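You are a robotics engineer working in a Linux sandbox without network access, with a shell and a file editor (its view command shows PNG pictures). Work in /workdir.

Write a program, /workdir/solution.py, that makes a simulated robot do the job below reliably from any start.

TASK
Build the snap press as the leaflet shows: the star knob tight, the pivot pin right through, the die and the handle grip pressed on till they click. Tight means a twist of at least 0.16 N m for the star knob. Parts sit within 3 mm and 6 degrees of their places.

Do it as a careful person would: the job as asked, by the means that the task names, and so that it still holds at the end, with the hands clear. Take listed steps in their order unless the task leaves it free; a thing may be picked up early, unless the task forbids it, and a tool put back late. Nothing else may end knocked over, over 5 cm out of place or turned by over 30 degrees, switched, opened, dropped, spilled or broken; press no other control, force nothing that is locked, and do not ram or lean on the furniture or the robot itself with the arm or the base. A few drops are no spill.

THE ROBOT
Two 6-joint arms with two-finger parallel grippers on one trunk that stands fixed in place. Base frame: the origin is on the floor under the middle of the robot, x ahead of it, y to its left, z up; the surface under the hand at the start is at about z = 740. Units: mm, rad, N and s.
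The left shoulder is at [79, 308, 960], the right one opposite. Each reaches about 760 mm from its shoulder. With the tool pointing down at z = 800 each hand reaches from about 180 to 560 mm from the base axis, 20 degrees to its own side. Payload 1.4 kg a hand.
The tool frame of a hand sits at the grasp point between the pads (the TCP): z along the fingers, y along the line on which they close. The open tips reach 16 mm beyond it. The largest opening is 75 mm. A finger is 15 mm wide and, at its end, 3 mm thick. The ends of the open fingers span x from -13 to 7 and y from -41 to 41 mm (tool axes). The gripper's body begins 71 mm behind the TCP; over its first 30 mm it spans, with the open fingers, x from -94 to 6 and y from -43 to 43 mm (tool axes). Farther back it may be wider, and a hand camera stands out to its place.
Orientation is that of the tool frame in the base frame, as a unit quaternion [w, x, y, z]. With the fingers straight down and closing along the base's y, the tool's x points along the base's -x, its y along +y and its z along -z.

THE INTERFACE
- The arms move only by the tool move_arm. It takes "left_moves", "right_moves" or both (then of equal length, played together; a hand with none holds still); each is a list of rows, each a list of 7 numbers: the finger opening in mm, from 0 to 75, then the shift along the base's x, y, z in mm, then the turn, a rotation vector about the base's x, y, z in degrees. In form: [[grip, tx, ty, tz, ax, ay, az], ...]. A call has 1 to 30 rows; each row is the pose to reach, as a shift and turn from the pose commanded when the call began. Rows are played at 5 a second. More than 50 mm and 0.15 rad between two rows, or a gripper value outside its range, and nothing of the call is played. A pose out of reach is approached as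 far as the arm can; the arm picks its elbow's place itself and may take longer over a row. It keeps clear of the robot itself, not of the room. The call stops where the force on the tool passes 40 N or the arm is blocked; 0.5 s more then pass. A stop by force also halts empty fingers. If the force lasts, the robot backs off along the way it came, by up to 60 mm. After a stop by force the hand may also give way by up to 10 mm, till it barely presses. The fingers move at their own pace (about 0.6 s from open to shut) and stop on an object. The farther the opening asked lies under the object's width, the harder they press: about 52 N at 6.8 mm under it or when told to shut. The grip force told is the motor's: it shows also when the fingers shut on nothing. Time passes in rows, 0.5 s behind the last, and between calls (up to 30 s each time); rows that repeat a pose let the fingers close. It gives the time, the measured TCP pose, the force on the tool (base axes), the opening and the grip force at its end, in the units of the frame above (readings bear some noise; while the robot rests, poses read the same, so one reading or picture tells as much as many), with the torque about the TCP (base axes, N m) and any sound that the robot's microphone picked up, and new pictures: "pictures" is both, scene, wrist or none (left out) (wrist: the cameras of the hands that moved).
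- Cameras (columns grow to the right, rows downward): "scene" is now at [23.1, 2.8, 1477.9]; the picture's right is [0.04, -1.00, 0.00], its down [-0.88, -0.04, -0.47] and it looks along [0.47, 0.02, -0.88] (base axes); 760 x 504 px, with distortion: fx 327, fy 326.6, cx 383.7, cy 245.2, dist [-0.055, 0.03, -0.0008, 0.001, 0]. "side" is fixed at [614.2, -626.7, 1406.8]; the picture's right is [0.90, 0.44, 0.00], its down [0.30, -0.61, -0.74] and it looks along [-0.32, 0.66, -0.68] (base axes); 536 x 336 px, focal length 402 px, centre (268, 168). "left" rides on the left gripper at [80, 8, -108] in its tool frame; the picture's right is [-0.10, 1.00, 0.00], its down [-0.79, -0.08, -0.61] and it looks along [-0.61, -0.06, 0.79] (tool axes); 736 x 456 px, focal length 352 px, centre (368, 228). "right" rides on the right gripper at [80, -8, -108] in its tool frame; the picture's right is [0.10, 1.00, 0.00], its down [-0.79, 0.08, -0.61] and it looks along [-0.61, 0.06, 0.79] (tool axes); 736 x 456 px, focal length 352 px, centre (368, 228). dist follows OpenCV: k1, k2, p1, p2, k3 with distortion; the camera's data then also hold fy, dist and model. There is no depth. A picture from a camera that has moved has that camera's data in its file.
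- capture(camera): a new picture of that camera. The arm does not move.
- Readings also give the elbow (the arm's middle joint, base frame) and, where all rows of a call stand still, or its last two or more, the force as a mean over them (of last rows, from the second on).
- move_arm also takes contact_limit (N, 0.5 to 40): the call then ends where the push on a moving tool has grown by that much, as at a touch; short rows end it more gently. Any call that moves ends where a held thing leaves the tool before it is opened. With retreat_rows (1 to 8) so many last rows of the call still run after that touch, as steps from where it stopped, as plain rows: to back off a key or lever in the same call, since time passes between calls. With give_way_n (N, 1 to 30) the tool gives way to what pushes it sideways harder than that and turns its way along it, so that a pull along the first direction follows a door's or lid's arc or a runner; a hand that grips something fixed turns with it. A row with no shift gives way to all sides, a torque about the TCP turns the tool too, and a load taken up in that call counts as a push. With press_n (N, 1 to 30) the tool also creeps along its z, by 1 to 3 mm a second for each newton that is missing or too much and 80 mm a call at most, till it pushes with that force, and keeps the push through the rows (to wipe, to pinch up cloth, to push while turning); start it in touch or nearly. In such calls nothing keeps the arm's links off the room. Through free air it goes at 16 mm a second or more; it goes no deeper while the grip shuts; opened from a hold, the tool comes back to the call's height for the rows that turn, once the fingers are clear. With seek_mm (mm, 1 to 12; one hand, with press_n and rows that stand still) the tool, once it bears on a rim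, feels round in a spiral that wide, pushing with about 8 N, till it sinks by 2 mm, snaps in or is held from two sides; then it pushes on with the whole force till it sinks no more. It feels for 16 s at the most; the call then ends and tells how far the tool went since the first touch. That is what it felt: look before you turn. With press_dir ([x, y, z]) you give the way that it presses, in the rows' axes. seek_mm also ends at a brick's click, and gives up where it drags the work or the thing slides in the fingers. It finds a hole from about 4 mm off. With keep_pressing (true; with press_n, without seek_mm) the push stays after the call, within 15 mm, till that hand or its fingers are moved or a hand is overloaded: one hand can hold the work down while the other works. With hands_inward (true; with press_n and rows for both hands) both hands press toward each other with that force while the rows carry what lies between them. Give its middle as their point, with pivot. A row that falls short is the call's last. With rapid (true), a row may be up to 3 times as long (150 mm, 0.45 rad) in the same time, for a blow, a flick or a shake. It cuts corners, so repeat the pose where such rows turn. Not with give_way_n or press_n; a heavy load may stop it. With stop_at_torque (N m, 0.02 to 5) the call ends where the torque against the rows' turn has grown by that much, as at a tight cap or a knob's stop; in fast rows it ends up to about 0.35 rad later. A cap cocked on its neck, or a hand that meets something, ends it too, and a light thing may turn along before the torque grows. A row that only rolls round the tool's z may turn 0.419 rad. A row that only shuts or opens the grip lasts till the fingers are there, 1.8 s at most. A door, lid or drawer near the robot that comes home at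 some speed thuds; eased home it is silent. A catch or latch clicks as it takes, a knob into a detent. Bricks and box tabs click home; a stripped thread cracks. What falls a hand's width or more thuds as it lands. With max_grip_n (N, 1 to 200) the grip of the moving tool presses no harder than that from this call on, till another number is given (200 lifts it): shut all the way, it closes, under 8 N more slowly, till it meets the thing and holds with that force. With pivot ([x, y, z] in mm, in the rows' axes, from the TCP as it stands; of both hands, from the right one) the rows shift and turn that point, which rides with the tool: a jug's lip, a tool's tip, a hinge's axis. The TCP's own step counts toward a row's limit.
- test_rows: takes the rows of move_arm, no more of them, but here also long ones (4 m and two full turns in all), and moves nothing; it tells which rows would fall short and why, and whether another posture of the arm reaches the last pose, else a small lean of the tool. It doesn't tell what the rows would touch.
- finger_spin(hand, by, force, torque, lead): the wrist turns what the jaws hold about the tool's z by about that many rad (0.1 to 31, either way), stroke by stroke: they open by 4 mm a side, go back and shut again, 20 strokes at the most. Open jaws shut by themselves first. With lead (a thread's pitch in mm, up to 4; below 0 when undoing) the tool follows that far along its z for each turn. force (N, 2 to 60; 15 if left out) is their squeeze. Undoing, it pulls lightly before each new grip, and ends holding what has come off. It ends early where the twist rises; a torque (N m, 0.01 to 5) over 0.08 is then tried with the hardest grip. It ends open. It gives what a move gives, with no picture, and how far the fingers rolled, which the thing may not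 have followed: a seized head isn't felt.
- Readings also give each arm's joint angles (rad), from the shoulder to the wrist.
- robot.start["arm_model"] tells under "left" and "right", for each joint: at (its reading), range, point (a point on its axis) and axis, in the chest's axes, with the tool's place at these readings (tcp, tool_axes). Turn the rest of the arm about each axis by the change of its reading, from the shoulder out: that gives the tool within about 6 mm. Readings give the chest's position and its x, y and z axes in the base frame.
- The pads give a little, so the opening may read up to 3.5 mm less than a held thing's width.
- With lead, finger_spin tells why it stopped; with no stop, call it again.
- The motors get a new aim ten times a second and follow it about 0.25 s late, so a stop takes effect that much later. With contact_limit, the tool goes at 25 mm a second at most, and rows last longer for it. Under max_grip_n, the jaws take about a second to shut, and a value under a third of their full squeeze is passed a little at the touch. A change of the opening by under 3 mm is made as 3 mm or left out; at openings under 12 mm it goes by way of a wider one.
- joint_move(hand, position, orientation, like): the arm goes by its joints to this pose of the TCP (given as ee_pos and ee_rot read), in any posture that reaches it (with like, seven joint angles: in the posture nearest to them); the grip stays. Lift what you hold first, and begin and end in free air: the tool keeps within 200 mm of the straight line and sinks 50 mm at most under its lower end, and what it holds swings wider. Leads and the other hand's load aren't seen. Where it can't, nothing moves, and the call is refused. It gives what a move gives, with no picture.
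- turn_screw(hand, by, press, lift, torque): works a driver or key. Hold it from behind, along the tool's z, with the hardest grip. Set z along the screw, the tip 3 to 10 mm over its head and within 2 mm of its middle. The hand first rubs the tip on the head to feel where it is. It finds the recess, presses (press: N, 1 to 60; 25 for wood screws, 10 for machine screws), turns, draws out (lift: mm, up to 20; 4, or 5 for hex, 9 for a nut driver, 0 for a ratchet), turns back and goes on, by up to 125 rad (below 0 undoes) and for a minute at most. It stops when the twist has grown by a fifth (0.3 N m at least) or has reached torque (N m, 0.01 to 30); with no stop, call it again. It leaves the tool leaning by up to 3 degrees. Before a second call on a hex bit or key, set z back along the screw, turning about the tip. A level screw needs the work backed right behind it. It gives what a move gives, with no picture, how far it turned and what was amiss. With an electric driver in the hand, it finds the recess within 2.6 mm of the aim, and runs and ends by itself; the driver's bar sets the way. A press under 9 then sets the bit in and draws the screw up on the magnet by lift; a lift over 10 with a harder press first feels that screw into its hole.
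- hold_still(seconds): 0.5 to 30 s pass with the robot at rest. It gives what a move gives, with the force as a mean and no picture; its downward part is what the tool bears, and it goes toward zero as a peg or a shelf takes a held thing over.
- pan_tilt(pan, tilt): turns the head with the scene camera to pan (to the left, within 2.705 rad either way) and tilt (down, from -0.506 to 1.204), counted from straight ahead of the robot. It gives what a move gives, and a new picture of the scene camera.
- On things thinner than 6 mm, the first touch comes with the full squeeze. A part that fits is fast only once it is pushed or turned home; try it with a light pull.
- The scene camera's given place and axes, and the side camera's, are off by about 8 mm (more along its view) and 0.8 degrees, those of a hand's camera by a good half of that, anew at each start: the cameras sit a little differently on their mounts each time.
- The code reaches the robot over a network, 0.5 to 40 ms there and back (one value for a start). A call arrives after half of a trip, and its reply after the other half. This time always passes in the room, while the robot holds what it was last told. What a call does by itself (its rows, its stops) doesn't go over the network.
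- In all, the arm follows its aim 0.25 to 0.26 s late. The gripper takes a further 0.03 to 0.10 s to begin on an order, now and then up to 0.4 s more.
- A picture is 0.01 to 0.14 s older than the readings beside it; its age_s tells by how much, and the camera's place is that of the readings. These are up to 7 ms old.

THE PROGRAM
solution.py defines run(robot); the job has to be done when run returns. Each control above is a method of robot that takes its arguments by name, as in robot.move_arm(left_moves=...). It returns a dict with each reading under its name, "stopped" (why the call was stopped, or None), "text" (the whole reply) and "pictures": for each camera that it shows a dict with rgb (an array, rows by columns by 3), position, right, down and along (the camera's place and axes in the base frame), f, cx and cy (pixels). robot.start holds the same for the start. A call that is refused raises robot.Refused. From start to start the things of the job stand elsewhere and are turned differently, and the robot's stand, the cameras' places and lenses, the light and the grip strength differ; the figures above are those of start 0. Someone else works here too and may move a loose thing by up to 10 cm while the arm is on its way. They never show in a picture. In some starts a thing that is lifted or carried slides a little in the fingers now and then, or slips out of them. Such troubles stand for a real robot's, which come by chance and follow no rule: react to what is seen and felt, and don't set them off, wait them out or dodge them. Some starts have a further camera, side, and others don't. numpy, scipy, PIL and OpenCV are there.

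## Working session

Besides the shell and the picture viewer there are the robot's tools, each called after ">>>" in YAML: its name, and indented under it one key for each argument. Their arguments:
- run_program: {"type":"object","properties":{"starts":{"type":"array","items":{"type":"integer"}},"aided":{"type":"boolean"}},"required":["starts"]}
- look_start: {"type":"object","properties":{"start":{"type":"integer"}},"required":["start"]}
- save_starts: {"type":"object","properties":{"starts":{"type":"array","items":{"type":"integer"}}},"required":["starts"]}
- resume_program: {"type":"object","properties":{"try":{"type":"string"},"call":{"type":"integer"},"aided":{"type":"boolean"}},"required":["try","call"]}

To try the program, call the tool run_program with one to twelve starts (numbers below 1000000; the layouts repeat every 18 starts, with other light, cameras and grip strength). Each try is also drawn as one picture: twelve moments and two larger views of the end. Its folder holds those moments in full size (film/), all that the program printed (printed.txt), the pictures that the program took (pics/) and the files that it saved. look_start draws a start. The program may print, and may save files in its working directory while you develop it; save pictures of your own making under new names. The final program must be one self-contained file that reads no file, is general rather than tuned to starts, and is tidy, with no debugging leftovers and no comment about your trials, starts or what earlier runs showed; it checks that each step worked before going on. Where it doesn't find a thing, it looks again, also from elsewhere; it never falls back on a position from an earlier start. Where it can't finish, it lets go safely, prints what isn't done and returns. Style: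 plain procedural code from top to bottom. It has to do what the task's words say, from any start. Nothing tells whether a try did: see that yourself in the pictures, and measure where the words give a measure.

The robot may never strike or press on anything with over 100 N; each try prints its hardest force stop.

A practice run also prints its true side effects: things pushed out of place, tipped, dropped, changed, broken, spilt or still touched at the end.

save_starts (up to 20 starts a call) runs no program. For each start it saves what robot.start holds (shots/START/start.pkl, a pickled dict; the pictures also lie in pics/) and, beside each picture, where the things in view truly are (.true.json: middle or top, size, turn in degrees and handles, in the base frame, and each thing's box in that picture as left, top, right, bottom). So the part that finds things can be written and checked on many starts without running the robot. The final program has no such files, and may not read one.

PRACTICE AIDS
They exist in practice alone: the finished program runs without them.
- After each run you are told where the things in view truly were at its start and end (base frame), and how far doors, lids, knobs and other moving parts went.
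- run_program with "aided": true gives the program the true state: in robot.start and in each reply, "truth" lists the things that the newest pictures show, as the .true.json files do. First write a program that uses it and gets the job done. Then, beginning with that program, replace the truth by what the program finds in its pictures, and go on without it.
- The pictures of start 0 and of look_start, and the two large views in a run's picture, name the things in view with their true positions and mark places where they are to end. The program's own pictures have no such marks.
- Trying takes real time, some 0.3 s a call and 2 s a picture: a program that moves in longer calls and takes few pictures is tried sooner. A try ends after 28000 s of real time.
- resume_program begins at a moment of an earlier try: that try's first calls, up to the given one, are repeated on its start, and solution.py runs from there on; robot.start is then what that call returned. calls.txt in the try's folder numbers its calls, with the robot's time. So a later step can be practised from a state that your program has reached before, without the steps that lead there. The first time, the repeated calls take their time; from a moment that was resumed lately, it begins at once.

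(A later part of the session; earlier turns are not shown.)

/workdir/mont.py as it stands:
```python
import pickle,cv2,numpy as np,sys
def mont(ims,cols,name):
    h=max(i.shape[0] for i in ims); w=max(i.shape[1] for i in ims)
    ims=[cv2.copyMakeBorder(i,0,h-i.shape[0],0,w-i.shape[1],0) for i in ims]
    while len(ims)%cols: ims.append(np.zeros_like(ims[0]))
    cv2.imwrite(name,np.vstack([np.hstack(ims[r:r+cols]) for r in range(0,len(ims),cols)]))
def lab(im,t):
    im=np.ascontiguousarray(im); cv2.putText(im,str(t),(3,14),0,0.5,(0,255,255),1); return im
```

```bash
cd /workdir && cat src/k_hold.py src/k_room.py src/m_knob.py src/x_job.py src/z_run.py
```

```text
# ------------------------------------------------------------------ picking up and putting down

SQUEEZE = {'spring': 15}


def hold_doubt(held, mm=1.5, degrees=2.5):
    """A covariance for a held part's pose: it can slide and turn between the pads, but hardly across them."""
    carry = adjoint(inv(held['grasp']))
    return carry @ spread((mm, .3, mm), (.7, degrees / (3 if held['name'] == 'spring' else 1), .7)) @ carry.T


def find_slid(held, tool, pictures):
    """Fits a held part wherever it may have slid or turned between the pads."""
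    model, offsets, guesses = MODELS[held['name']], square(5, 1)[:, [0, 2, 1]] @ tool[:3, :3].T, []
    for x, z, a in zip(*grid([-10, 0, 10], [-10, 0, 10, 20], np.arange(-30, 31, 6))):
        T = tool @ shift(x, 0, z) @ ry(a) @ held['grasp']
        score = match(model, T, pictures, offsets)
        guesses.append((score.max() * (1 - abs(a) / 200), pose(None, offsets[score.argmax()]) @ T))
    guesses.sort(key=lambda guess: -guess[0])
    doubt = hold_doubt(held, 10, 10) + spread(.5, .3)
    return max([fit(model, T, doubt, pictures, prior=tool @ held['grasp']) for _, T in guesses[:12]], key=merit)


def check_hold(arm):
    """Looks at the held part and notes if it has slid in the fingers. Gives the view."""
    held, view = arm['held'], take_view(arm)
    name, expected = held['name'], arm['T'] @ held['grasp']
    pictures = [world_shot(view, name, slack=RIGID)]
    found = max([fit(MODELS[name], T, hold_doubt(held), pictures, prior=expected) for T in (expected, state['things'][name])], key=merit)
    if found['score'] < (.8 if found['count'] > 60 else .5) * held['score']:
        slid = find_slid(held, arm['T'], pictures)
        note('slid?', found['score'], slid['score'], six(gap(arm['T'], slid['T'] @ inv(held['grasp']))))  #DBG
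        if merit(slid) > 1.25 * merit(found):
            found = slid
            held['T'] = held['grasp'] = held['seen'] = inv(arm['T']) @ slid['T']
    before, held['seen'] = held['seen'], inv(arm['T']) @ found['T']
    moved = gap(inv(before), inv(held['seen']))
    if norm(moved[:3]) > 3.5 and found['score'] > .4:
        held['T'] = held['grasp'] = held['seen']
    held['score'] = max(found['score'], .45)
    place_arm(arm)
    note('hold', name, keep('hold', [view]), 'w', arm['width'], 'score', found['score'], found['count'], six(gap(arm['T'], found['T'] @ inv(held['grasp']))), 'F', arm['force'])  #DBG
    return view


def pick(arm, name, G, width, T):
    """Takes a part with the tool at pose T, after a last look at it, and lifts it."""
    park(partner_of(arm))
    ready_fingers(arm, width + WIDER, max_grip_n=SQUEEZE.get(name, 200))
    move_to(arm, joints_for(arm, T @ shift(0, 0, -45))[0])
    view, P = learn_from(take_view(arm)), state['things'][name]
    mm = .7 if name == 'spring' else 2
    found = fit(MODELS[name], P, upright_doubt(name, P, (mm, mm, .5), (1, 1, 3)), [world_shot(view, name)])
    note('last look', name, keep('look', [view]), found['score'], found['count'], middle_of(name, found['T']) - middle_of(name, P))  #DBG
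    try:
        if found['score'] < .27:
            raise Setback('the %s is not where it was' % name)
        state['things'][name], T = found['T'], found['T'] @ inv(P) @ T
        for back, within in ((22, 2), (5, 2), (0, 1)):
            approach(arm, T @ shift(0, 0, -back), within)
        set_opening(arm, 0)
        note('at grasp', six(gap(T, arm['T'])), arm['force'], arm['width'])  #DBG
        if not width - 5 < arm['width'] < width + 5:
            raise Setback('the fingers missed the ' + name)
    except Setback:
        if found['score'] > .4:
            distrust(name, G)
        set_opening(arm, width + WIDER)
        glide(arm, T @ shift(0, 0, -55))
        lose(name)
        raise
    grasp = inv(G @ step(gap(T, arm['T']) * [1, 0, 1, 0, 1, 0]))
    arm.update(held=dict(name=name, T=grasp, grasp=grasp, seen=grasp, width=width, score=.55),
               load=np.r_[apply(grasp, LOADS[name][:3]), LOADS[name][3]])
    place_arm(arm)
    glide(arm, way_out(name)[1] @ inv(grasp))
    check_hold(arm)


def let_go(arm):
    """Opens the fingers and draws them back."""
    arm['load'] = NO_LOAD
    glide(arm, arm['T'])
    width, arm['held'] = arm['held']['width'], None
    set_opening(arm, width + WIDER)
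    glide(arm, arm['T'] @ shift(0, 0, -45))


def best_turn(arm, way):
    """The pose at the start of a way, turned so that the arm reaches it best with the part as it is held."""
    held = arm['held']
    score, tools = ease(arm, held['name'], way, inv(held['T'])[None], np.array([held['width']]))
    return tools[0] @ held['T'], score[0]


def put_down(arm, place):
    """Sets the held part down: at a place if that can be done, else where the fingers least stand in the way."""
    name, lift = arm['held']['name'], 0
    place, score = (None, 0) if place is None else best_turn(arm, way_up(place))
    for lift in () if score else (0, 5, 12, 25):
        options = [best_turn(arm, way_up(shift(0, 0, lift) @ T)) for T in spare_places(name, 150)]
        place, score = max(options, key=lambda option: option[1])
        if score:
            break
    if not score:
        raise Setback('there is no place to put the %s down' % name)
    note('put down', name, place[:3, 3], score, lift)  #DBG
    park(partner_of(arm))
    move_to(arm, joints_for(arm, way_up(place)[1] @ inv(arm['held']['T']))[0])
    learn_from(check_hold(arm))
    T, ground = place @ inv(arm['held']['seen']), pose(None, place[:3, 3])
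    for height in (60, 46):
        approach(arm, shift(0, 0, height) @ T, 1.5)
    if feed(arm, ground, inv(ground) @ T, 33, 7, -12 - lift, 1.5) > 10:
        glide(arm, shift(0, 0, 60) @ T)
        raise Setback('something is in the way of the ' + name)
    note('down', six(gap(place, state['things'][name])), arm['force'])  #DBG
    place = shift(0, 0, -lift) @ place
    let_go(arm)
    state['things'][name] = place
    found = fit_resting(name, place, [world_shot(take_view(arm), name)])
    note('lies', found['worth'], six(gap(place, found['T'])))  #DBG
    state['things'][name] = found['T']
    if found['worth'] < .3:
        lose(name)


# ------------------------------------------------------------------ parts that no hand can take

def within_reach(name, way):
    """How easily a part can be taken along a way, from 0 to 1."""
    G, widths, sure = grasps_of(name)
    return max(np.max(ease(arm, name, way, G, widths, graze=3)[0] * sure) for arm in state['arms'].values())


def plan_nudge(name, way):
    """An arm, and its tool's pose just behind a part, for pushing that along a way with closed fingers; or None."""
    T, n, options = state['things'][name], 6000, []
    centre, skin, ahead = apply(T, LOADS[name][:3]), apply(T, MODELS[name]['skin']), unit(way)
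    for arm in state['arms'].values():
        tips = centre - ahead * (np.max((centre - skin) @ ahead) + rng.uniform(5, 25, (n, 1))) + rng.normal(0, 4, (n, 3))
        tips[:, 2] = skin[:, 2].min() + rng.uniform(5, 13, n)
        tools = facing(bearing(arm, centre) + rng.uniform(-60, 60, n), rng.uniform(0, 60, n)) @ rz(rng.uniform(-110, 110, n))
        tools[:, :3, 3] = tips - 14 * tools[:, :3, 2]
        q, room = joints_for(arm, np.array([tools, tools @ shift(0, 0, -40), pose(None, way) @ tools]))
        balls, radii = balls_at(arm, q[0], 0)
        away = distance_to([(MODELS[name], T)], balls, radii)
        touch = balls[np.arange(n), away.argmin(1)] - centre
        fit_for_it = (np.abs(away.min(1) - 4.5) < 1.5) & (np.abs(np.cross(touch, ahead)[:, 2]) < 3)
        for k in np.nonzero(fit_for_it & (room.min(0) > .04) & (np.ptp(q, axis=0).max(1) < 1.8))[0]:
            if min(*clearance(arm, q[:, k], surroundings(name), 0, alone=True), *clearance(arm, q[1, k], surroundings(), 0, alone=True)) > 3:
                options.append((touch[k, 2] / 40 + tools[k, 2, 2], arm, tools[k]))
    return min(options, key=lambda option: option[0])[1:] if options else None


def nudge(name):
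    """Pushes a part to where it can be taken, but no farther from the board."""
    T, skin = state['things'][name], apply(state['things'][name], MODELS[name]['skin'])
    ways = [length * rz(angle)[:3, 0] for angle, length in zip(*grid(np.arange(0, 360, 30), [35, 60]))]
    ways = [way for way in ways if off_board(middle_of(name, T) + way) < off_board(middle_of(name, T)) + 1
            and distance_to(surroundings(name), np.linspace(skin, skin + way, 8) + UP).min() > -1.5]
    gains = [max(within_reach(name, way_up(pose(None, way - 5 * unit(way)) @ T)) - .1, 0) / norm(way) ** .3 for way in ways]
    for k in np.argsort(gains)[::-1]:
        plan = gains[k] and plan_nudge(name, ways[k])
        if plan:
            break
    else:
        raise Setback('no hand gets at the ' + name)
    arm, start = plan
    note('nudge', name, arm['hand'], ways[k], gains[k], start[:3, 2], start[:3, 3] - middle_of(name, T))  #DBG
    park(partner_of(arm))
    ready_fingers(arm, 0, max_grip_n=200)
    move_to(arm, joints_for(arm, start @ shift(0, 0, -40))[0])
    learn_from(take_view(arm))
    approach(arm, start @ shift(0, 0, -15), 2)
    try:
        for share in np.linspace(0, 1, 7):
            approach(arm, pose(None, share * ways[k]) @ start, 1.5)
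    finally:
        state['things'][name] = pose(None, arm['T'][:3, 3] - start[:3, 3]) @ T
        glide(arm, shift(0, 0, 45) @ arm['T'])
        lose(name)


def make_room(name):
    """Makes a part easier to get at, by taking away a neighbour that is in the way or by nudging it."""
    things, here = state['things'], middle_of(name, state['things'][name])
    for other in [other for other in PARTS if other != name and other in things]:
        if norm(middle_of(other, things[other]) - here) < 200 and norm(miss_of(other)[:3]) > 20:
            T = things.pop(other)
            freed = within_reach(name, way_out(name)) > .05
            things[other] = T
            if freed and within_reach(other, way_out(other)):
                arm, G, width, T, place = plan_carry(other, away_from=here)
                pick(arm, other, G, width, T)
                put_down(arm, place)
                return
    nudge(name)


# ------------------------------------------------------------------ screwing the knob down

PITCH, THREAD = 1.25, 7.5
TWIST = .5


def plan_strokes():
    """The arm, the grasp and the azimuths with which the knob on its stud is turned best."""
    seat, world, options = seat_of('knob'), surroundings('knob'), []
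    for arm in state['arms'].values():
        azimuths = bearing(arm, seat[:3, 3]) + np.arange(150, -151, -5)
        for lean in range(10, 56, 5):
            G = shift(0, 0, 16) @ facing(0, lean) @ shift(3, 0, -3)
            tools = seat @ rz(azimuths) @ G
            q, room = joints_for(arm, np.array([tools, shift(0, 0, THREAD) @ tools, tools @ shift(0, 0, -30)]))
            room = np.minimum(room.min(0), clearance(arm, q[0], world, 48, alone=True) / 15)
            for count in range(9, 26, 2):
                least = np.lib.stride_tricks.sliding_window_view(room, count).min(1)
                score = min(least.max(), .2) * count ** .5 * (1 - lean / 150)
                options.append((score, arm, G, azimuths[least.argmax():][:count]))
    return max(options, key=lambda option: option[0])[1:]


def tighten():
    """Runs the knob down with a light grip, which slips at the stop, and then tightens it with a firm one."""
    seat, (arm, G, azimuths) = seat_of('knob'), plan_strokes()
    note('strokes', arm['hand'], azimuths[[0, -1]], angle_between(-UP, G[:3, 2]))  #DBG
    height, free, firm, twist = min(miss_of('knob')[2], THREAD), [], False, 0

    def at(azimuth):
        return seat @ shift(0, 0, max(height, 0)) @ rz(azimuth) @ G
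    park(partner_of(arm))
    ready_fingers(arm, 46)
    move_to(arm, joints_for(arm, at(azimuths[0]) @ shift(0, 0, -35))[0])
    learn_from(take_view(arm))
    glide(arm, at(azimuths[0]))
    while twist < TWIST and height > -THREAD:
        set_opening(arm, 0, max_grip_n=200 if firm else 10)
        if arm['width'] < 25:
            break
        azimuth = azimuths[0] if firm else azimuths[-1]
        if not firm:
            bear(arm, [at(a) for a in azimuths], -2 * UP * (len(free) < 4), seat[:3, 3])
        while azimuth > azimuths[-1] and twist < TWIST:
            azimuth -= 1 if twist > .1 else 2.5
            follow(arm, [at(azimuth)] * 2)
            twist = arm['moment'][2] - np.median(free or .08)
            note('  firm', azimuth, twist, six(gap(at(azimuth) @ inv(G), arm['T'] @ inv(G))))  #DBG
        note('  stroke', height, arm['moment'][2], arm['width'], six(gap(at(azimuth) @ inv(G), arm['T'] @ inv(G))))  #DBG
        if len(free) < 8 and height > 3:
            free.append(arm['moment'][2])
        height -= PITCH * (azimuths[0] - azimuth) / 360
        dragged = norm((arm['T'] - at(azimuth))[:2, 3]) > 8
        firm = arm['moment'][2] > np.median(free or .08) + .1 or dragged or height < -1.5
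        glide(arm, arm['T'])
        set_opening(arm, 46)
        if twist < TWIST:
            follow(arm, [at(a) for a in azimuths[::-1]])
    set_opening(arm, 46, max_grip_n=200)
    glide(arm, arm['T'] @ shift(0, 0, -30))
    state['things']['knob'] = seat @ shift(0, 0, max(height, 0))
    if twist < TWIST:
        raise Setback('the knob does not get tight')


# ------------------------------------------------------------------ the job

def take_stock():
    """Finds the press, calibrates the arms on it, and finds the parts."""
    things, fixtures = state['things'], state['fixtures']
    fixtures['unseen'] = block(200, 2000, -2000, 2000, 0, 140), np.eye(4)
    for arm in state['arms'].values():
        park(arm)
    scene = find_press()
    fixtures['unseen'] = block(-300, 2000, -2000, 2000, 0, 125), np.eye(4)
    for side, (beyond, height) in zip((1, 1, -1, -1), [(520, 30), (700, 320)] * 2):
        fixtures[side * beyond] = block(-300, 2000, *sorted((side * beyond, side * 2000)), 0, height), np.eye(4)
    leaflet = find_leaflet([scene])
    if leaflet is None:
        fixtures['leaflet'] = block(190, 2000, -2000, 2000, 0, 280), np.eye(4)
    else:
        things['leaflet'] = leaflet
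    views = [scene] + survey()
    del fixtures['unseen']
    found = {}
    for name in PARTS:
        found[name] = search(name, views)
        note('found', name, found[name]['worth'], middle_of(name, found[name]['T']))  #DBG
        if found[name]['worth'] > .45:
            things[name] = found[name]['T']
    note(keep('survey', views))  #DBG
    for name in sorted(set(PARTS) - set(things), key=lambda name: -found[name]['worth']):
        if found[name]['worth'] > .25:
            state['last_seen'][name] = found[name]['T']
        attempt(find_again, name)


def follow_press():
    """Looks with the scene camera whether the press has been shifted on its board; if so, it is followed with its parts."""
    things, (pan, tilt, camera) = state['things'], state['gaze']
    on_it = ['base'] + [name for name in SEATS if {name, SEATS[name]['on']} <= set(things) and is_in(name, 4)]
    view = dict(scene_view(pan, tilt), camera=camera)
    picture = anchored(world_shot(view, 'board', *on_it), MODELS['board'], things['board'])
    model, old, offsets = MODELS['base'], things['base'], square(110, 2.5)
    turned = old @ rz(np.arange(-30, 31, 3))
    scores = np.array([match(model, T, [picture], offsets) for T in turned])
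    k, j = np.unravel_index(scores.argmax(), scores.shape)
    there, here = [fit(model, T, upright_doubt('base', T, (3, 3, .3), (.1, .1, 3)), [picture])
                   for T in (pose(None, offsets[j]) @ turned[k], old)]
    found = there if there['score'] > 1.2 * here['score'] else here
    moved = norm(apply(found['T'], model['V']) - apply(old, model['V'])).max()
    note('base', keep('base', [view]), moved, there['score'], here['score'], six(gap(old, found['T'])))  #DBG
    if moved > 4 and found['score'] > .3:
        new = pose(None, found['T'][:3, 3] * [1, 1, 0]) @ spin(2, math.atan2(found['T'][1, 0], found['T'][0, 0]))
        things.update({name: new @ inv(old) @ things[name] for name in on_it})
        MODELS['press'] = build(*base_items(new), *board_items())


def holder():
    return next((arm for arm in state['arms'].values() if arm['held']), None)


def fetch(name):
    """Gets a part into a hand in such a way that it can go into its seat; it may be put down on the way."""
    may_clear = True
    for turn in range(9):
        arm, place = holder(), None
        if not arm:
            if name not in state['things']:
                find_again(name)
            if may_clear and within_reach(name, way_out(name)) < .05:
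                may_clear = attempt(make_room, name) and turn < 3
                continue
            arm, G, width, T, place = plan_carry(name)
            pick(arm, name, G, width, T)
        if place is None and arm['held']['name'] == name and best_turn(arm, way_in(name))[1]:
            return arm
        put_down(arm, place)
    raise Setback('the %s could not be taken the right way round' % name)


def inspect(name, afresh=True):
    """Measures a part in its seat with both cameras; unless afresh, first from where they are."""
    left, right = state['arms'].values()
    for move in (afresh, True, True):
        if move:
            watch(left, name, state['things'][name], eye_of(left))
            watch(right, name, state['things'][name], eye_of(left))
        found = measure(name, [take_view(left), take_view(right)])
        if found['score'] > .25 and found['count'] > 25:
            state['things'][name] = found['T']
            return
    lose(name)
    raise Setback('the %s is not in its seat' % name)


def finish(name):
    """Presses or screws home a part that has been put into its seat, and checks it."""
    if name == 'knob':
        tighten()
        inspect(name)
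    if name == 'pin' and miss_of(name)[2] > 1.5 or name == 'die' and not state['clicked']:
        push_home(name, 29 if name == 'die' else 2.9)
        inspect(name)
    if miss_of(name)[2] > 2.8 and not (name in CLICKING and state['clicked']):
        raise Setback('the %s is not home' % name)


def seems_in(name):
    return not holder() and name in state['things'] and is_in(name, 3 if name in CLICKING and state['clicked'] else 1)


def fit_part(name):
    """Puts a part into its place, from wherever it is."""
    if name not in state['things'] and not holder():
        find_again(name)
    if seems_in(name):
        inspect(name)
    if not seems_in(name):
        arm = fetch(name)
        state['clicked'] = False
        insert(arm)
        if name == 'grip':
            attempt(centre_grip, arm)
        let_go(arm)
        inspect(name, afresh=False)
        if not seems_in(name):
            inspect(name)
        if not seems_in(name):
            raise Setback('the %s has not stayed in its seat' % name)
    finish(name)
    note('DONE', name, keep('done'), six(miss_of(name)), state['clicked'])  #DBG


def check_pin():
    """Makes sure that the pin has not crept out."""
    state['things']['pin'] = seat_of('pin')
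    inspect('pin')
    finish('pin')


def empty_hands():
    for _ in range(4):
        if holder():
            attempt(put_down, holder(), None)


def build_press(to_do):
    """Fits the parts in their order, and strikes each off the list when it is in.

    After every second setback the part is laid down, and the part that may be barring its way is checked again.
    """
    barred_by = {'ram': 'spring', 'pin': 'lever'}
    setbacks = dict.fromkeys(to_do, 0)
    while to_do and max(setbacks.values()) < 9:
        name = to_do[0]
        if attempt(fit_part, name):
            to_do.pop(0)
            continue
        setbacks[name] += 1
        if all([attempt(park, arm) for arm in state['arms'].values()]):
            follow_press()
        if setbacks[name] % 2 == 0:
            if seems_in(name) and name != 'knob':
                attempt(fetch, name)
            empty_hands()
            if name in barred_by and not seems_in(name):
                to_do.insert(0, barred_by[name])


def run(robot):
    robot = Counting(robot)  #DBG
    set_up(robot)
    to_do = list(SEATS)
    if attempt(take_stock):
        build_press(to_do)
    if not to_do and not any(attempt(check_pin) for _ in range(3)):
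        to_do.append('pin')
    empty_hands()
    for arm in state['arms'].values():
        attempt(park, arm)
    print('Not done: ' + ', '.join(dict.fromkeys(to_do)) if to_do else 'The press is built.')
```

```bash
cd /workdir && cat src/l_insert.py
```

```text
# ------------------------------------------------------------------ putting parts into their seats

LATERAL = [0, 1, 3, 4, 5]
CLICKING = ('die', 'grip')
GUIDED = ('ram', 'pin')      # parts that their bore keeps in line
SPRINGINESS = .4      # the push in N for each mm that the tool is ordered beyond what it touches
SPIRAL = np.array([[r * math.cos(a), r * math.sin(a)] for r, a in zip(np.sqrt(np.arange(20)), np.sqrt(np.arange(20)) * 4)])
RECEIVERS = {'base': [], 'head': [('head', (.5, .5, 1.5))], 'lever': [('head', (.5, .5, 1.5)), ('lever', (2, 1, 2.5))]}
FINGERTIPS = np.array(grid([-5.5, 5], [-2.3, 2.3], [14.5])).T


def viewpoints(arm, point, near, far, n=5000):
    """Joint angles and camera poses, at random, from which a hand's camera shows a point."""
    turned = facing(bearing(arm, point) + rng.uniform(-90, 90, n), rng.uniform(-10, 90, n), rng.uniform(-40, 40, n))
    T = viewing_poses(arm, point, turned @ rz(rng.uniform(-90, 90, n)), rng.uniform(near, far, n), rng.uniform(-.7, .7, n))
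    q, room = joints_for(arm, T)
    q, T = q[room > .12], T[room > .12]
    free = clearance(arm, q, surroundings(), 12) > 16
    return q[free], T[free] @ arm['mount']


def watch(arm, name, T, eye=None, others=(), landmark=None):
    """Brings a hand's camera to where it shows a part at pose T and what takes it (or a landmark), from another side than an eye.

    It keeps out of the way of the other arm at the joint angles listed in others.
    """
    other, point, landmark = partner_of(arm), T[:3, 3] if others else middle_of(name, T), landmark or SEATS[name]['on']
    q, cameras = viewpoints(arm, point, 140, 340)
    for beside in others:
        free = clearance(arm, q, [], 12, beside=beside) > 12
        q, cameras = q[free], cameras[free]

    def across(eyes):
        sight = apply(inv(T), eyes) - apply(inv(T), point)
        both, sideways = [np.einsum('...i,...j', v, v) for v in (unit(sight), unit(np.cross(sight, UP)))]
        return (.7 * sideways * PARTS[name]['round'] + .3 * (np.eye(3) - both)) / norm(sight)[..., None, None] ** 2
    blur = np.linalg.inv(across(cameras[:, :3, 3]) + (5e-6 * np.eye(3) if eye is None else across(eye)) + 1e-8 * np.eye(3))
    sharp = 1 / (blur[:, 0, 0] + blur[:, 1, 1] + .2 * blur[:, 2, 2])
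    world, view = [(MODELS[thing], P) for thing, P in state['things'].items() if thing != name], take_view(arm)
    world.append((fingers(round(other['width'])), T @ inv(other['held']['T']) if other['held'] else other['T']))

    def shown(k, thing, P):
        own = fingers(12), cameras[k] @ inv(arm['mount'])
        picture = shot(view, cameras[k], RIGID, [item for item in world if item[1] is not P] + [own])
        return len(outline(view, MODELS[thing], picture['look'] @ P, picture['others'])['X'])

    def worth(k):
        anchor = shown(k, landmark, state['things'][landmark])
        return shown(k, name, T) * norm(cameras[k, :3, 3] - point) * sharp[k] ** .5 * ramp(anchor, -20, 120)
    ready_fingers(arm, 12)
    for k in sorted(np.argsort(-sharp)[:60], key=worth)[:-7:-1]:
        try:
            move_to(arm, q[k])
            note('watch', cameras[k, :3, 3] - point, 'own', eye is not None and eye - point, len(q))  #DBG
            return
        except Setback:
            continue
    raise Setback('the %s camera finds no place to watch from' % arm['hand'])


def anchored(picture, model, T):
    """A picture whose camera's pose has been corrected on a thing that stands at pose T, and how well that thing shows in it."""
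    carry = adjoint(inv(picture['look'] @ T))
    found = fit(model, T, carry @ picture['slack'] @ carry.T + spread(1, .3), [dict(picture, slack=RIGID)], WIDE[1:])
    note('   anchor', picture['view'].get('hand'), found['score'], found['count'], six(gap(T, found['T'])))  #DBG
    picture = dict(picture, support=found['each'][0]['support'])
    if found['score'] < .3 or found['count'] < 40:
        return picture
    look = picture['look'] @ found['T'] @ inv(T)
    carry = adjoint(look @ T)
    return dict(picture, look=look, slack=carry @ (found['doubt'] * 2 + spread(.15, .05)) @ carry.T)


def weakest(found):
    """The least share of a fit's outline that any one picture bears out."""
    return min([each['support'].mean() for each in found['each'] if len(each['support']) > 14], default=0)


def measure(name, views, arm=None):
    """Fits a part near its seat in pictures that are first tied to the base, and then to what takes the part.

    If an arm holds the part, the first view is that arm's.
    """
    things = state['things']
    pictures = [world_shot(view, 'base', slack=camera_doubt(view) * 2 + spread(1, .2)) for view in views]
    pictures = [anchored(picture, MODELS['base'], things['base']) for picture in pictures]
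    support = np.concatenate([picture['support'] for picture in pictures])
    if len(support) > 90 and support.mean() < .12:
        raise Setback('the press is not where it was')

    def showing(thing):
        return [dict(world_shot(p['view'], thing, camera=inv(p['look'])), slack=p['slack']) for p in pictures]
    for thing, degrees in RECEIVERS['head' if name == 'grip' and state['clicked'] else SEATS[name]['on']]:
        seat, shown = seat_of(thing), showing(thing)
        starts = [(things[thing], NEAR[1:]), (seat, WIDE[1:])] + [(seat @ rz(yaw * degrees[2]), NEAR[1:]) for yaw in (-1, 0, 1)]
        found = max([fit(MODELS[thing], start, spread(.5, degrees), shown, rounds, seat) for start, rounds in starts], key=merit)
        note('   receiver', thing, found['score'], found['count'], six(gap(seat_of(thing), found['T'])))  #DBG
        if found['score'] > .35 and found['count'] > 50:
            things[thing] = found['T']
            pictures = [anchored(picture, MODELS[thing], things[thing]) for picture in showing(thing)]
    T, tool = things[name], arm and inv(arm['mount'] @ pictures[0]['look'])
    if arm:
        prior, carry = tool @ arm['held']['grasp'], adjoint(inv(pictures[0]['look'] @ T))
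        doubt, starts = hold_doubt(arm['held']) + carry @ pictures[0]['slack'] @ carry.T, [(T, NEAR), (prior, NEAR)]
    elif name in GUIDED and is_in(name, 1):
        prior, doubt = seat_for(name, T) @ shift(0, 0, miss_of(name)[2]), spread((.5, .5, 3), .8)
        starts = [(prior, NEAR), (prior, WIDE[1:]), (seat_for(name, T), NEAR)]
    else:
        prior, doubt = T, upright_doubt(name, T, *((1, 1) if name == 'spring' else (2.5, 2.5)))
        starts = [(T, NEAR), (T, WIDE[1:]), (seat_for(name, T), NEAR)]
    found = max([fit(MODELS[name], start, doubt, showing(name), rounds, prior) for start, rounds in starts], key=merit)
    if arm and weakest(found) < .33:
        slid = find_slid(arm['held'], tool, showing(name))
        note('slid2?', found['score'], weakest(found), slid['score'], weakest(slid), six(gap(tool, slid['T'] @ inv(arm['held']['grasp']))))  #DBG
        if merit(slid) > 1.2 * merit(found):
            found = slid
            arm['held']['grasp'] = arm['held']['seen'] = inv(tool) @ slid['T']
    note('measure', name, keep('measure', views, T, found['T']), found['score'], [len(e['support']) for e in found['each']], np.array([e['support'].mean() for e in found['each'] if len(e['support'])]), 'by', six(gap(T, found['T'])), 'seat', six(gap(seat_of(name), found['T'] @ inv(seat_for(name, found['T'])) @ seat_of(name))), 'sd', np.sqrt(np.diag(found['doubt'])[:3]))  #DBG
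    return found


def eye_of(arm):
    return apply(arm['T'], arm['mount'][:3, 3])


def locate_held(arm, way=None):
    """Finds with both cameras where the held part is, and tells whether they show it.

    Given the arm's joint angles along its way, the other hand looks from two sides and keeps off that way.
    """
    name, other = arm['held']['name'], partner_of(arm)
    views = [check_hold(arm), take_view(other)]
    if way:
        watch(other, name, state['things'][name], eye_of(other), way)
        views.append(take_view(other))
    found = measure(name, views, arm)
    if found['score'] < .25 or weakest(found) < .14:
        return False
    arm['held']['T'] = inv(arm['T']) @ found['T']
    place_arm(arm)
    return True


def line_up(arm, name, height):
    """Holds a part in line with its seat, at some height over it."""
    for _ in range(4):
        approach(arm, seat_for(name, state['things'][name]) @ shift(0, 0, height) @ inv(arm['held']['T']), 1.2)
        before = state['things'][name]
        if not locate_held(arm):
            raise Setback('the cameras do not show the %s in the hand' % name)
        change = gap(before, state['things'][name])
        if norm(change[:3]) < 1.5 and norm(change[3:]) < 2 * DEG:
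            return


def feed(arm, seat, grasp, touch, inside, goal, most, steer=(), counter=lambda force: None):
    """Feeds a part down its seat's axis, with the tool at pose grasp in the part's frame.

    Above the height touch it learns how far the tool trails its order; any more lag than that is a push.
    Above the height inside the part is kept in line, and felt round in a spiral (over a slot, to and fro) if it stalls;
    below, only the axes to steer are. The feed ends at the height goal, at a click or at the most force. Gives the height then.
    """
    def miss():
        return gap(seat, arm['T'] @ inv(grasp))
    order, clicked = gap(seat, commanded(arm) @ inv(grasp)), state['clicked']
    spiral = list(np.diff(SPIRAL, axis=0) * ((1.5, 0) if 1 in steer and 0 not in steer else 1))
    start = miss()[2]
    trails = start - order[2] + 4
    for _ in range(90):
        height = miss()[2]
        if touch < height < start - 2.5:
            trails = min(height - order[2], (trails + height - order[2]) / 2 + 1)
        push = (height - order[2] - trails - 2) * SPRINGINESS
        note('   feed', six(miss()), 'trails', trails, 'f', push, 'F', arm['force'] @ seat[:3, :3], 'w', arm['width'], len(spiral))  #DBG
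        if state['clicked'] > clicked or height < goal or (push > most if height < inside else not spiral):
            break
        if height > inside and push > min(most, 2):
            order[:2] += spiral.pop(0)
        else:
            axes = list(steer if height < inside else LATERAL) if push < 0 else []
            order[axes] -= .6 * miss()[axes]
            order[2] -= 2.5 if height > inside or most < 3 and height < 6 else 5
        aim = order.copy()
        aim[2] = max(order[2], height - trails - 4)
        force = (aim[2] - order[2]) * SPRINGINESS
        if bear(arm, [seat @ step(aim) @ grasp], -force * seat[:3, 2], apply(seat, UP * height), other_aim=counter(force))['stopped']:
            break
    for _ in range(2):
        order[2] = max(order[2], miss()[2] - trails + 1.5)
        bear(arm, [seat @ step(order) @ grasp], np.zeros(3), seat[:3, 3], other_aim=counter(0))
    note('   eased', six(miss()), arm['force'] @ seat[:3, :3])  #DBG
    return miss()[2]


def hook_over(arm, seat, grasp):
    """Sets the spring down askew, draws its low side against the boss and rights it, so that it slips over."""
    def askew(side, share=1.):
        return rz(side) @ shift(2.2 * share, 0, 0) @ ry(11 * share) @ rz(-side) @ grasp
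    sides = np.arange(0, 360, 30)
    q, room = joints_for(arm, seat @ shift(0, 0, 2) @ askew(sides))
    side = sides[np.minimum(clearance(arm, q, surroundings('spring'), arm['width']), 50 * room).argmax()]
    approach(arm, seat @ shift(0, 0, 18) @ askew(side), 1.2)
    feed(arm, seat, askew(side), 8, 8, -4, 1.2, LATERAL)
    inward = -(seat @ rz(side))[:3, 0]
    for shares, force in (([1, 1], -2 * UP), ([1, 1, 1, .8, .6, .4, .2, 0, 0], 2.5 * (inward - UP)), ([0, 0], -2.5 * UP)):
        bear(arm, [seat @ askew(side, share) for share in shares], force, seat[:3, 3])
        note('   hook', side, six(gap(seat, arm['T'] @ inv(grasp))), arm['force'])  #DBG
    glide(arm, arm['T'])


def is_in(name, slack=0.):
    """Whether a part sits as deep and as straight as it has to when the fingers let go of it."""
    miss = miss_of(name)
    aside = norm(miss[:2]) < SEATS[name]['aside'] + slack and (name != 'lever' or abs(miss[1]) < 1.3 + slack * .4)
    return aside and miss[2] < SEATS[name]['within'] + slack and norm(miss[3:]) < (6 + 3 * slack) * DEG


def insert(arm):
    """Carries the held part to its seat and feeds it in; draws it out again if it does not get there."""
    name, held = arm['held']['name'], arm['held']
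    entry, short, push = (SEATS[name][key] for key in ('entry', 'short', 'push'))
    inside, goal = entry - 4.5, short if name in ('ram', 'lever', 'pin') else -5
    seat = best_turn(arm, way_in(name))[0] @ shift(0, 0, -short)
    tools = [seat @ shift(0, 0, height) @ inv(held['T']) for height in (short, entry + 5, entry + 30)]
    move_to(arm, joints_for(arm, tools[2])[0])
    check_hold(arm)
    way = list(joints_for(arm, np.array([T @ shift(0, 0, -back) for T in tools for back in (0, 45)]))[0])
    watch(partner_of(arm), name, tools[1] @ held['T'], apply(tools[1], arm['mount'][:3, 3]), way)
    try:
        line_up(arm, name, entry + 22)
        for _ in range(4):
            height = entry + 10 if miss_of(name)[2] > inside - 12 else miss_of(name)[2] + 14
            line_up(arm, name, height)
            locate_held(arm, way)
            seat, touch = seat_for(name, state['things'][name]), entry + 1 if height > entry else height - 9
            if name == 'spring':
                hook_over(arm, seat, inv(held['T']))
            else:
                feed(arm, seat, inv(held['T']), touch, inside, goal, push, (1, 3) * (name == 'lever'))
            locate_held(arm)
            if is_in(name):
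                for _ in range(2):
                    if name == 'grip' and not state['clicked']:
                        press_grip(arm)
                return
        raise Setback('the %s does not go in' % name)
    except Setback:
        if arm['held'] and state['clicked'] and name in CLICKING:
            return
        if arm['held']:
            glide(arm, tools[2])
        raise


def fingertip_grasp(face, *without, arms=None):
    """An arm, and its tool's pose in the frame of a face, for pushing along the face's -z with closed fingertips."""
    n, options = 3000, []
    tips = rz(rng.uniform(0, 360, n)) @ ry(rng.uniform(0, 50, n)) @ rz(rng.uniform(0, 360, n)) @ DOWN @ shift(0, 0, -14)
    corners = placed(tips, FINGERTIPS)
    tips[:, :3, 3] -= corners[np.arange(n), corners[..., 2].argmin(1)] * [.7, .7, 1]
    for arm in arms or state['arms'].values():
        q, room = joints_for(arm, np.array([face @ shift(0, 0, z) @ tips for z in (0, 35)]))
        k = np.nonzero(room.min(0) > .1)[0][:600]
        if len(k):
            gaps = clearance(arm, q[:, k].reshape(-1, 6), surroundings(*without), 0, alone=not arms).reshape(2, -1).min(0)
            score = (gaps > 3) * ramp(gaps, -5, 10) * ramp(room.min(0)[k], -.1, .4) * tips[k, 2, 2] ** 2
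            options.append((score.max(), arm, tips[k[score.argmax()]]))
    score, arm, tip = max(options, key=lambda option: option[0], default=(0, None, None))
    if not score:
        raise Setback('no hand reaches there to push')
    note('fingertip', arm['hand'], score, angle_between(-UP, tip[:3, 2]))  #DBG
    return arm, tip


def bring_fingertips(arm, face, tip, gap_):
    """Takes the closed fingertips to just before a face."""
    ready_fingers(arm, 0, max_grip_n=200)
    move_to(arm, joints_for(arm, face @ shift(0, 0, 25) @ tip)[0])
    learn_from(take_view(arm))
    approach(arm, face @ shift(0, 0, gap_) @ tip, 1.2)


def push_home(name, most):
    """Pushes a part along its axis with closed fingertips on its end, with up to a force."""
    face, out = seat_of(name) @ shift(0, 0, MODELS[name]['V'][:, 2].max()), max(miss_of(name)[2], 0)
    arm, tip = fingertip_grasp(face, name)
    park(partner_of(arm))
    bring_fingertips(arm, face @ shift(0, 0, out), tip, 9)
    height = feed(arm, face, tip, out + 2, out + 2, -25 if most > 5 else -2.5, most)
    state['things'][name] = seat_for(name, state['things'][name]) @ shift(0, 0, np.clip(height, 0, out))
    glide(arm, face @ shift(0, 0, out + 25) @ tip)


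def press_grip(arm):
    """Pushes the held grip on till it clicks, while the other hand holds the press against it."""
    back = state['things']['head'] @ shift(0, 48, 73) @ rx(90)
    other, tip = fingertip_grasp(back, 'head', 'lever', arms=[partner_of(arm)])
    bring_fingertips(other, back, tip, 3)
    resting, grasp, height = commanded(other), inv(arm['held']['T']), miss_of('grip')[2]

    def counter(force):
        return pushing(other, back @ shift(0, 0, -3 * (force > 0)) @ inv(back) @ resting, -force * back[:3, 2], back[:3, 3])
    seat = state['things']['grip'] @ shift(0, 0, -height)
    approach(arm, seat @ shift(0, 0, height + 15) @ grasp, 2)
    feed(arm, seat, grasp, height + 4, 50, -30, 29, counter=counter)
    glide(other, back @ shift(0, 0, 25) @ tip)
    state['things']['lever'] = seat_of('lever')


def centre_grip(arm):
    """Swings the lever, which has some play on its pin, till the held grip stands over the middle of the base."""
    things, pivot = state['things'], seat_of('lever')[:3, 3]
    watch(partner_of(arm), 'grip', things['grip'], eye_of(arm), [arm['q']], 'base')
    for _ in range(3):
        if not locate_held(arm):
            return
        aside = apply(inv(things['base']), middle_of('grip', things['grip']))[0]
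        note('centre', aside)  #DBG
        if abs(aside) < 1:
            return
        settle(arm, about(pivot, spin(2, aside / norm(middle_of('grip', things['grip']) - pivot))) @ arm['T'], .7)
```

```bash
cd /workdir && cp -r src src_c12a && cat ed.py && cat t56.py && cat t52.py && cat t55.py && cat dev.py
```

```text
def sub(p,a,b,n=1):
    p='/workdir/src/'+p; s=open(p).read(); assert a in s,(p,a); open(p,'w').write(s.replace(a,b,n))
def between(p,a,b,new):
    p='/workdir/src/'+p; s=open(p).read(); i=s.index(a); j=s.index(b,i+1) if b else len(s); open(p,'w').write(s[:i]+new+s[j:])
from dev import *
import dev
np.set_printoptions(precision=2,suppress=True,linewidth=250)
load_k('049_start119',16)
arm,G,w,T,place=plan_carry('head')
q,room=joints_for(arm,T@shift(0,0,-45)); print(q,room,arm['q'],arm['opening'],T)
names=list(state['things'])+['standL','standR','pole']+list(state['fixtures'])
for n,item in zip(names,surroundings()):
    print(n,clearance(arm,np.array([arm['q'],q]),[item],alone=True))
print('self',clearance(arm,np.array([arm['q'],q]),[],alone=True),clearance(arm,np.array([arm['q'],q]),[]))
qq=np.linspace(arm['q'],q,15)
for n,item in zip(names,surroundings()):
    c=clearance(arm,qq,[item],alone=True)
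    if c.min()<20: print(n,c.round())
print(clearance(arm,qq,[],alone=True).round())
for m in (15,7.5,3): print(m,find_path(arm,q,surroundings(),m))
from dev import *
import dev,io,contextlib,sys
np.set_printoptions(precision=1,suppress=True,linewidth=200)
import re
for d in sorted(glob.glob('runs/04[5-7]*')):
    L=open(d+'/notes.txt').read().split('\n')
    for i,l in enumerate(L):
        m=re.search(r'measure (pin|ram) k(\d+)',l)
        if not m: continue
        name=m.group(1); views,T0,T1=load_k(d[5:],m.group(2))
        if any(a['held'] for a in state['arms'].values()): continue
        state['things'][name]=T0; dev.keep=lambda *a:''
        with contextlib.redirect_stdout(io.StringIO()):
            inn=is_in(name,1); f=measure(name,views)
        old=re.search(r'@\d+ ([\d.]+)',l).group(1)
        print(d[5:],name,m.group(2),inn,'old',old,six(gap(seat_for(name,T1),T1)),'new %.2f'%f['score'],six(gap(seat_for(name,f['T']),f['T'])),flush=True)
from dev import *
import dev,sys,time,io,contextlib
np.set_printoptions(precision=2,suppress=True,linewidth=200)
R=np.random.default_rng(int(sys.argv[1]))
runs=[d[5:] for d in sorted(glob.glob('runs/04[5-7]*')+glob.glob('runs/039*')) if glob.glob(d+'/k*_survey.pkl')]
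names=sys.argv[3].split(',') if len(sys.argv)>3 else list(SEATS)
for case in range(int(sys.argv[2])):
    run=runs[R.integers(len(runs))]; name=names[case%len(names)]
    load_k(run,glob.glob('runs/'+run+'/k*_survey.pkl')[0].split('/k')[-1][:3]); refresh(); state['last_seen']={}
    for other in list(SEATS)[:list(SEATS).index(name)]: state['things'][other]=seat_of(other)
    while True:
        rests=PARTS[name]['rests']; i=R.integers(len(rests))
        if name in POINTED and rests[i][2,2]>.9: continue
        T=shift(R.uniform(-210,110),R.uniform(-360,360),0)@rz(R.uniform(0,360))@rests[i]@pose(None,-MODELS[name]['middle'])
        V=apply(T,MODELS[name]['V']); g=ground_under(V)
        T[2,3]-=(V[:,2]-g).min()
        c=apply(T,LOADS[name][:3])
        if ground_under(c)!=g.max(): continue
        if distance_to([(MODELS[o],P) for o,P in state['things'].items() if o!=name],apply(T,MODELS[name]['skin'])).min()>-.5: break
    state['things'][name]=T; out=[]; t=time.time()
    with contextlib.redirect_stdout(io.StringIO()):
        w=within_reach(name,way_out(name))
        for k in range(6):
            try: arm,G,wd,tool,place=plan_carry(name)
            except Setback as e: out.append('FAIL'); break
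            out.append(arm['hand'][0])
            if place is None: break
            state['things'][name]=place
        else: out.append('LOOP')
    print(case,run,inv(state['site'])[:2,3].round(),name,'rest',i,middle_of(name,T).round(),'reach %.2f'%w,out,round(time.time()-t),flush=True)
    if out[-1] in('FAIL','LOOP') or w<.05:
        state['things'][name]=T; pickle.dump((plain_state(),name),open('/tmp/mc_%s_%d.pkl'%(sys.argv[1],case),'wb'))
import glob
for f in sorted(glob.glob('/workdir/src/[a-y]_*.py')): exec(compile(open(f).read(),f,'exec'))
from mont import mont,lab
def note(*a): print(*[round(float(x),2) if isinstance(x,(float,np.floating)) else x for x in a])
def fat(v):
    v=dict(v); v['rgb']=cv2.imdecode(v.pop('png'),1); v.setdefault('partner',(75,shift(0,0,3000))); v.setdefault('arms',[v['other']] if 'other' in v else []); return v
def load(path):
    s,views=pickle.load(open(path,'rb'))[:2]; state.clear(); state.update(s); refresh(); return [fat(v) for v in views]
def draw(view,items,k=2,box=None,occ=(),pad=20,spacing=3,flip=None):
    """items: (model, T in camera frame)"""
    im=cv2.resize(view['rgb'][:,:,::-1],None,fx=k,fy=k,interpolation=cv2.INTER_CUBIC); allp=[]
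    for i,(m,T) in enumerate(items):
        o=outline(view,m,T,[x for j,x in enumerate(items) if j!=i]+list(occ),spacing)
        for p,inn in zip(o['uv'],o['faint']):
            cv2.circle(im,tuple(np.round(((p+.5)*k-.5)*8).astype(int)),6,(0,255,255) if inn else (255,0,255),-1,cv2.LINE_AA,3)
        if i==0 or box=='all': allp.append(o['uv'])
    if box in('auto','all'):
        P=np.vstack(allp)
        if len(P)==0: return im[:50,:50]
        a=np.maximum(P.min(0)-pad,0)*k; b=(P.max(0)+pad)*k; im=im[int(a[1]):int(b[1]),int(a[0]):int(b[0])]
    elif box: im=im[int(box[1]*k):int(box[3]*k),int(box[0]*k):int(box[2]*k)]
    if flip if flip is not None else 'hand' in view: im=im[::-1,::-1]
    return np.ascontiguousarray(im)
def sized(im,w,h):
    k=min(h/im.shape[0],w/im.shape[1]); return cv2.resize(im,None,fx=k,fy=k,interpolation=cv2.INTER_AREA if k<1 else cv2.INTER_CUBIC)

import json
LONG={'head':'press head','spring':'return spring','ram':'press ram','lever':'press lever','pin':'pivot pin','die':'lower die','knob':'star knob','grip':'handle grip'}
def truth(start):
    T={}
    for f in glob.glob(f'/workdir/shots/{start%18}/pics/*.true.json'):
        for t in json.load(open(f))['things']: T[t['name']]=t
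    o=np.array(T['snap press work board']['centre'])+[50,0,0]; o[2]=749
    return {k:(np.array(T[n]['centre'])-o,T[n]['tilt'],T[n]['yaw']) for k,n in LONG.items()}

def refresh():
    fix_state()
    state['fixtures']={'table':(block(-2000,2000,-2000,2000,-60,TABLE_Z),np.eye(4)),'board':(block(*BOARD,TABLE_Z,0),np.eye(4))}
def load_state(r):
    state.clear(); state.update(pickle.load(open(f'/workdir/states/{r}.pkl','rb'))); refresh()
def load_k(run,k):
    f=glob.glob(f'/workdir/runs/{run}*/k{int(k):03d}_*.pkl')[0]; data=pickle.load(open(f,'rb')); state.clear(); state.update(data[0]); fix_state(); state.setdefault('clicked',False)
    return [[fat(v) for v in d] if isinstance(d,list) and d and isinstance(d[0],dict) and 'png' in d[0] else d for d in data[1:]]
```

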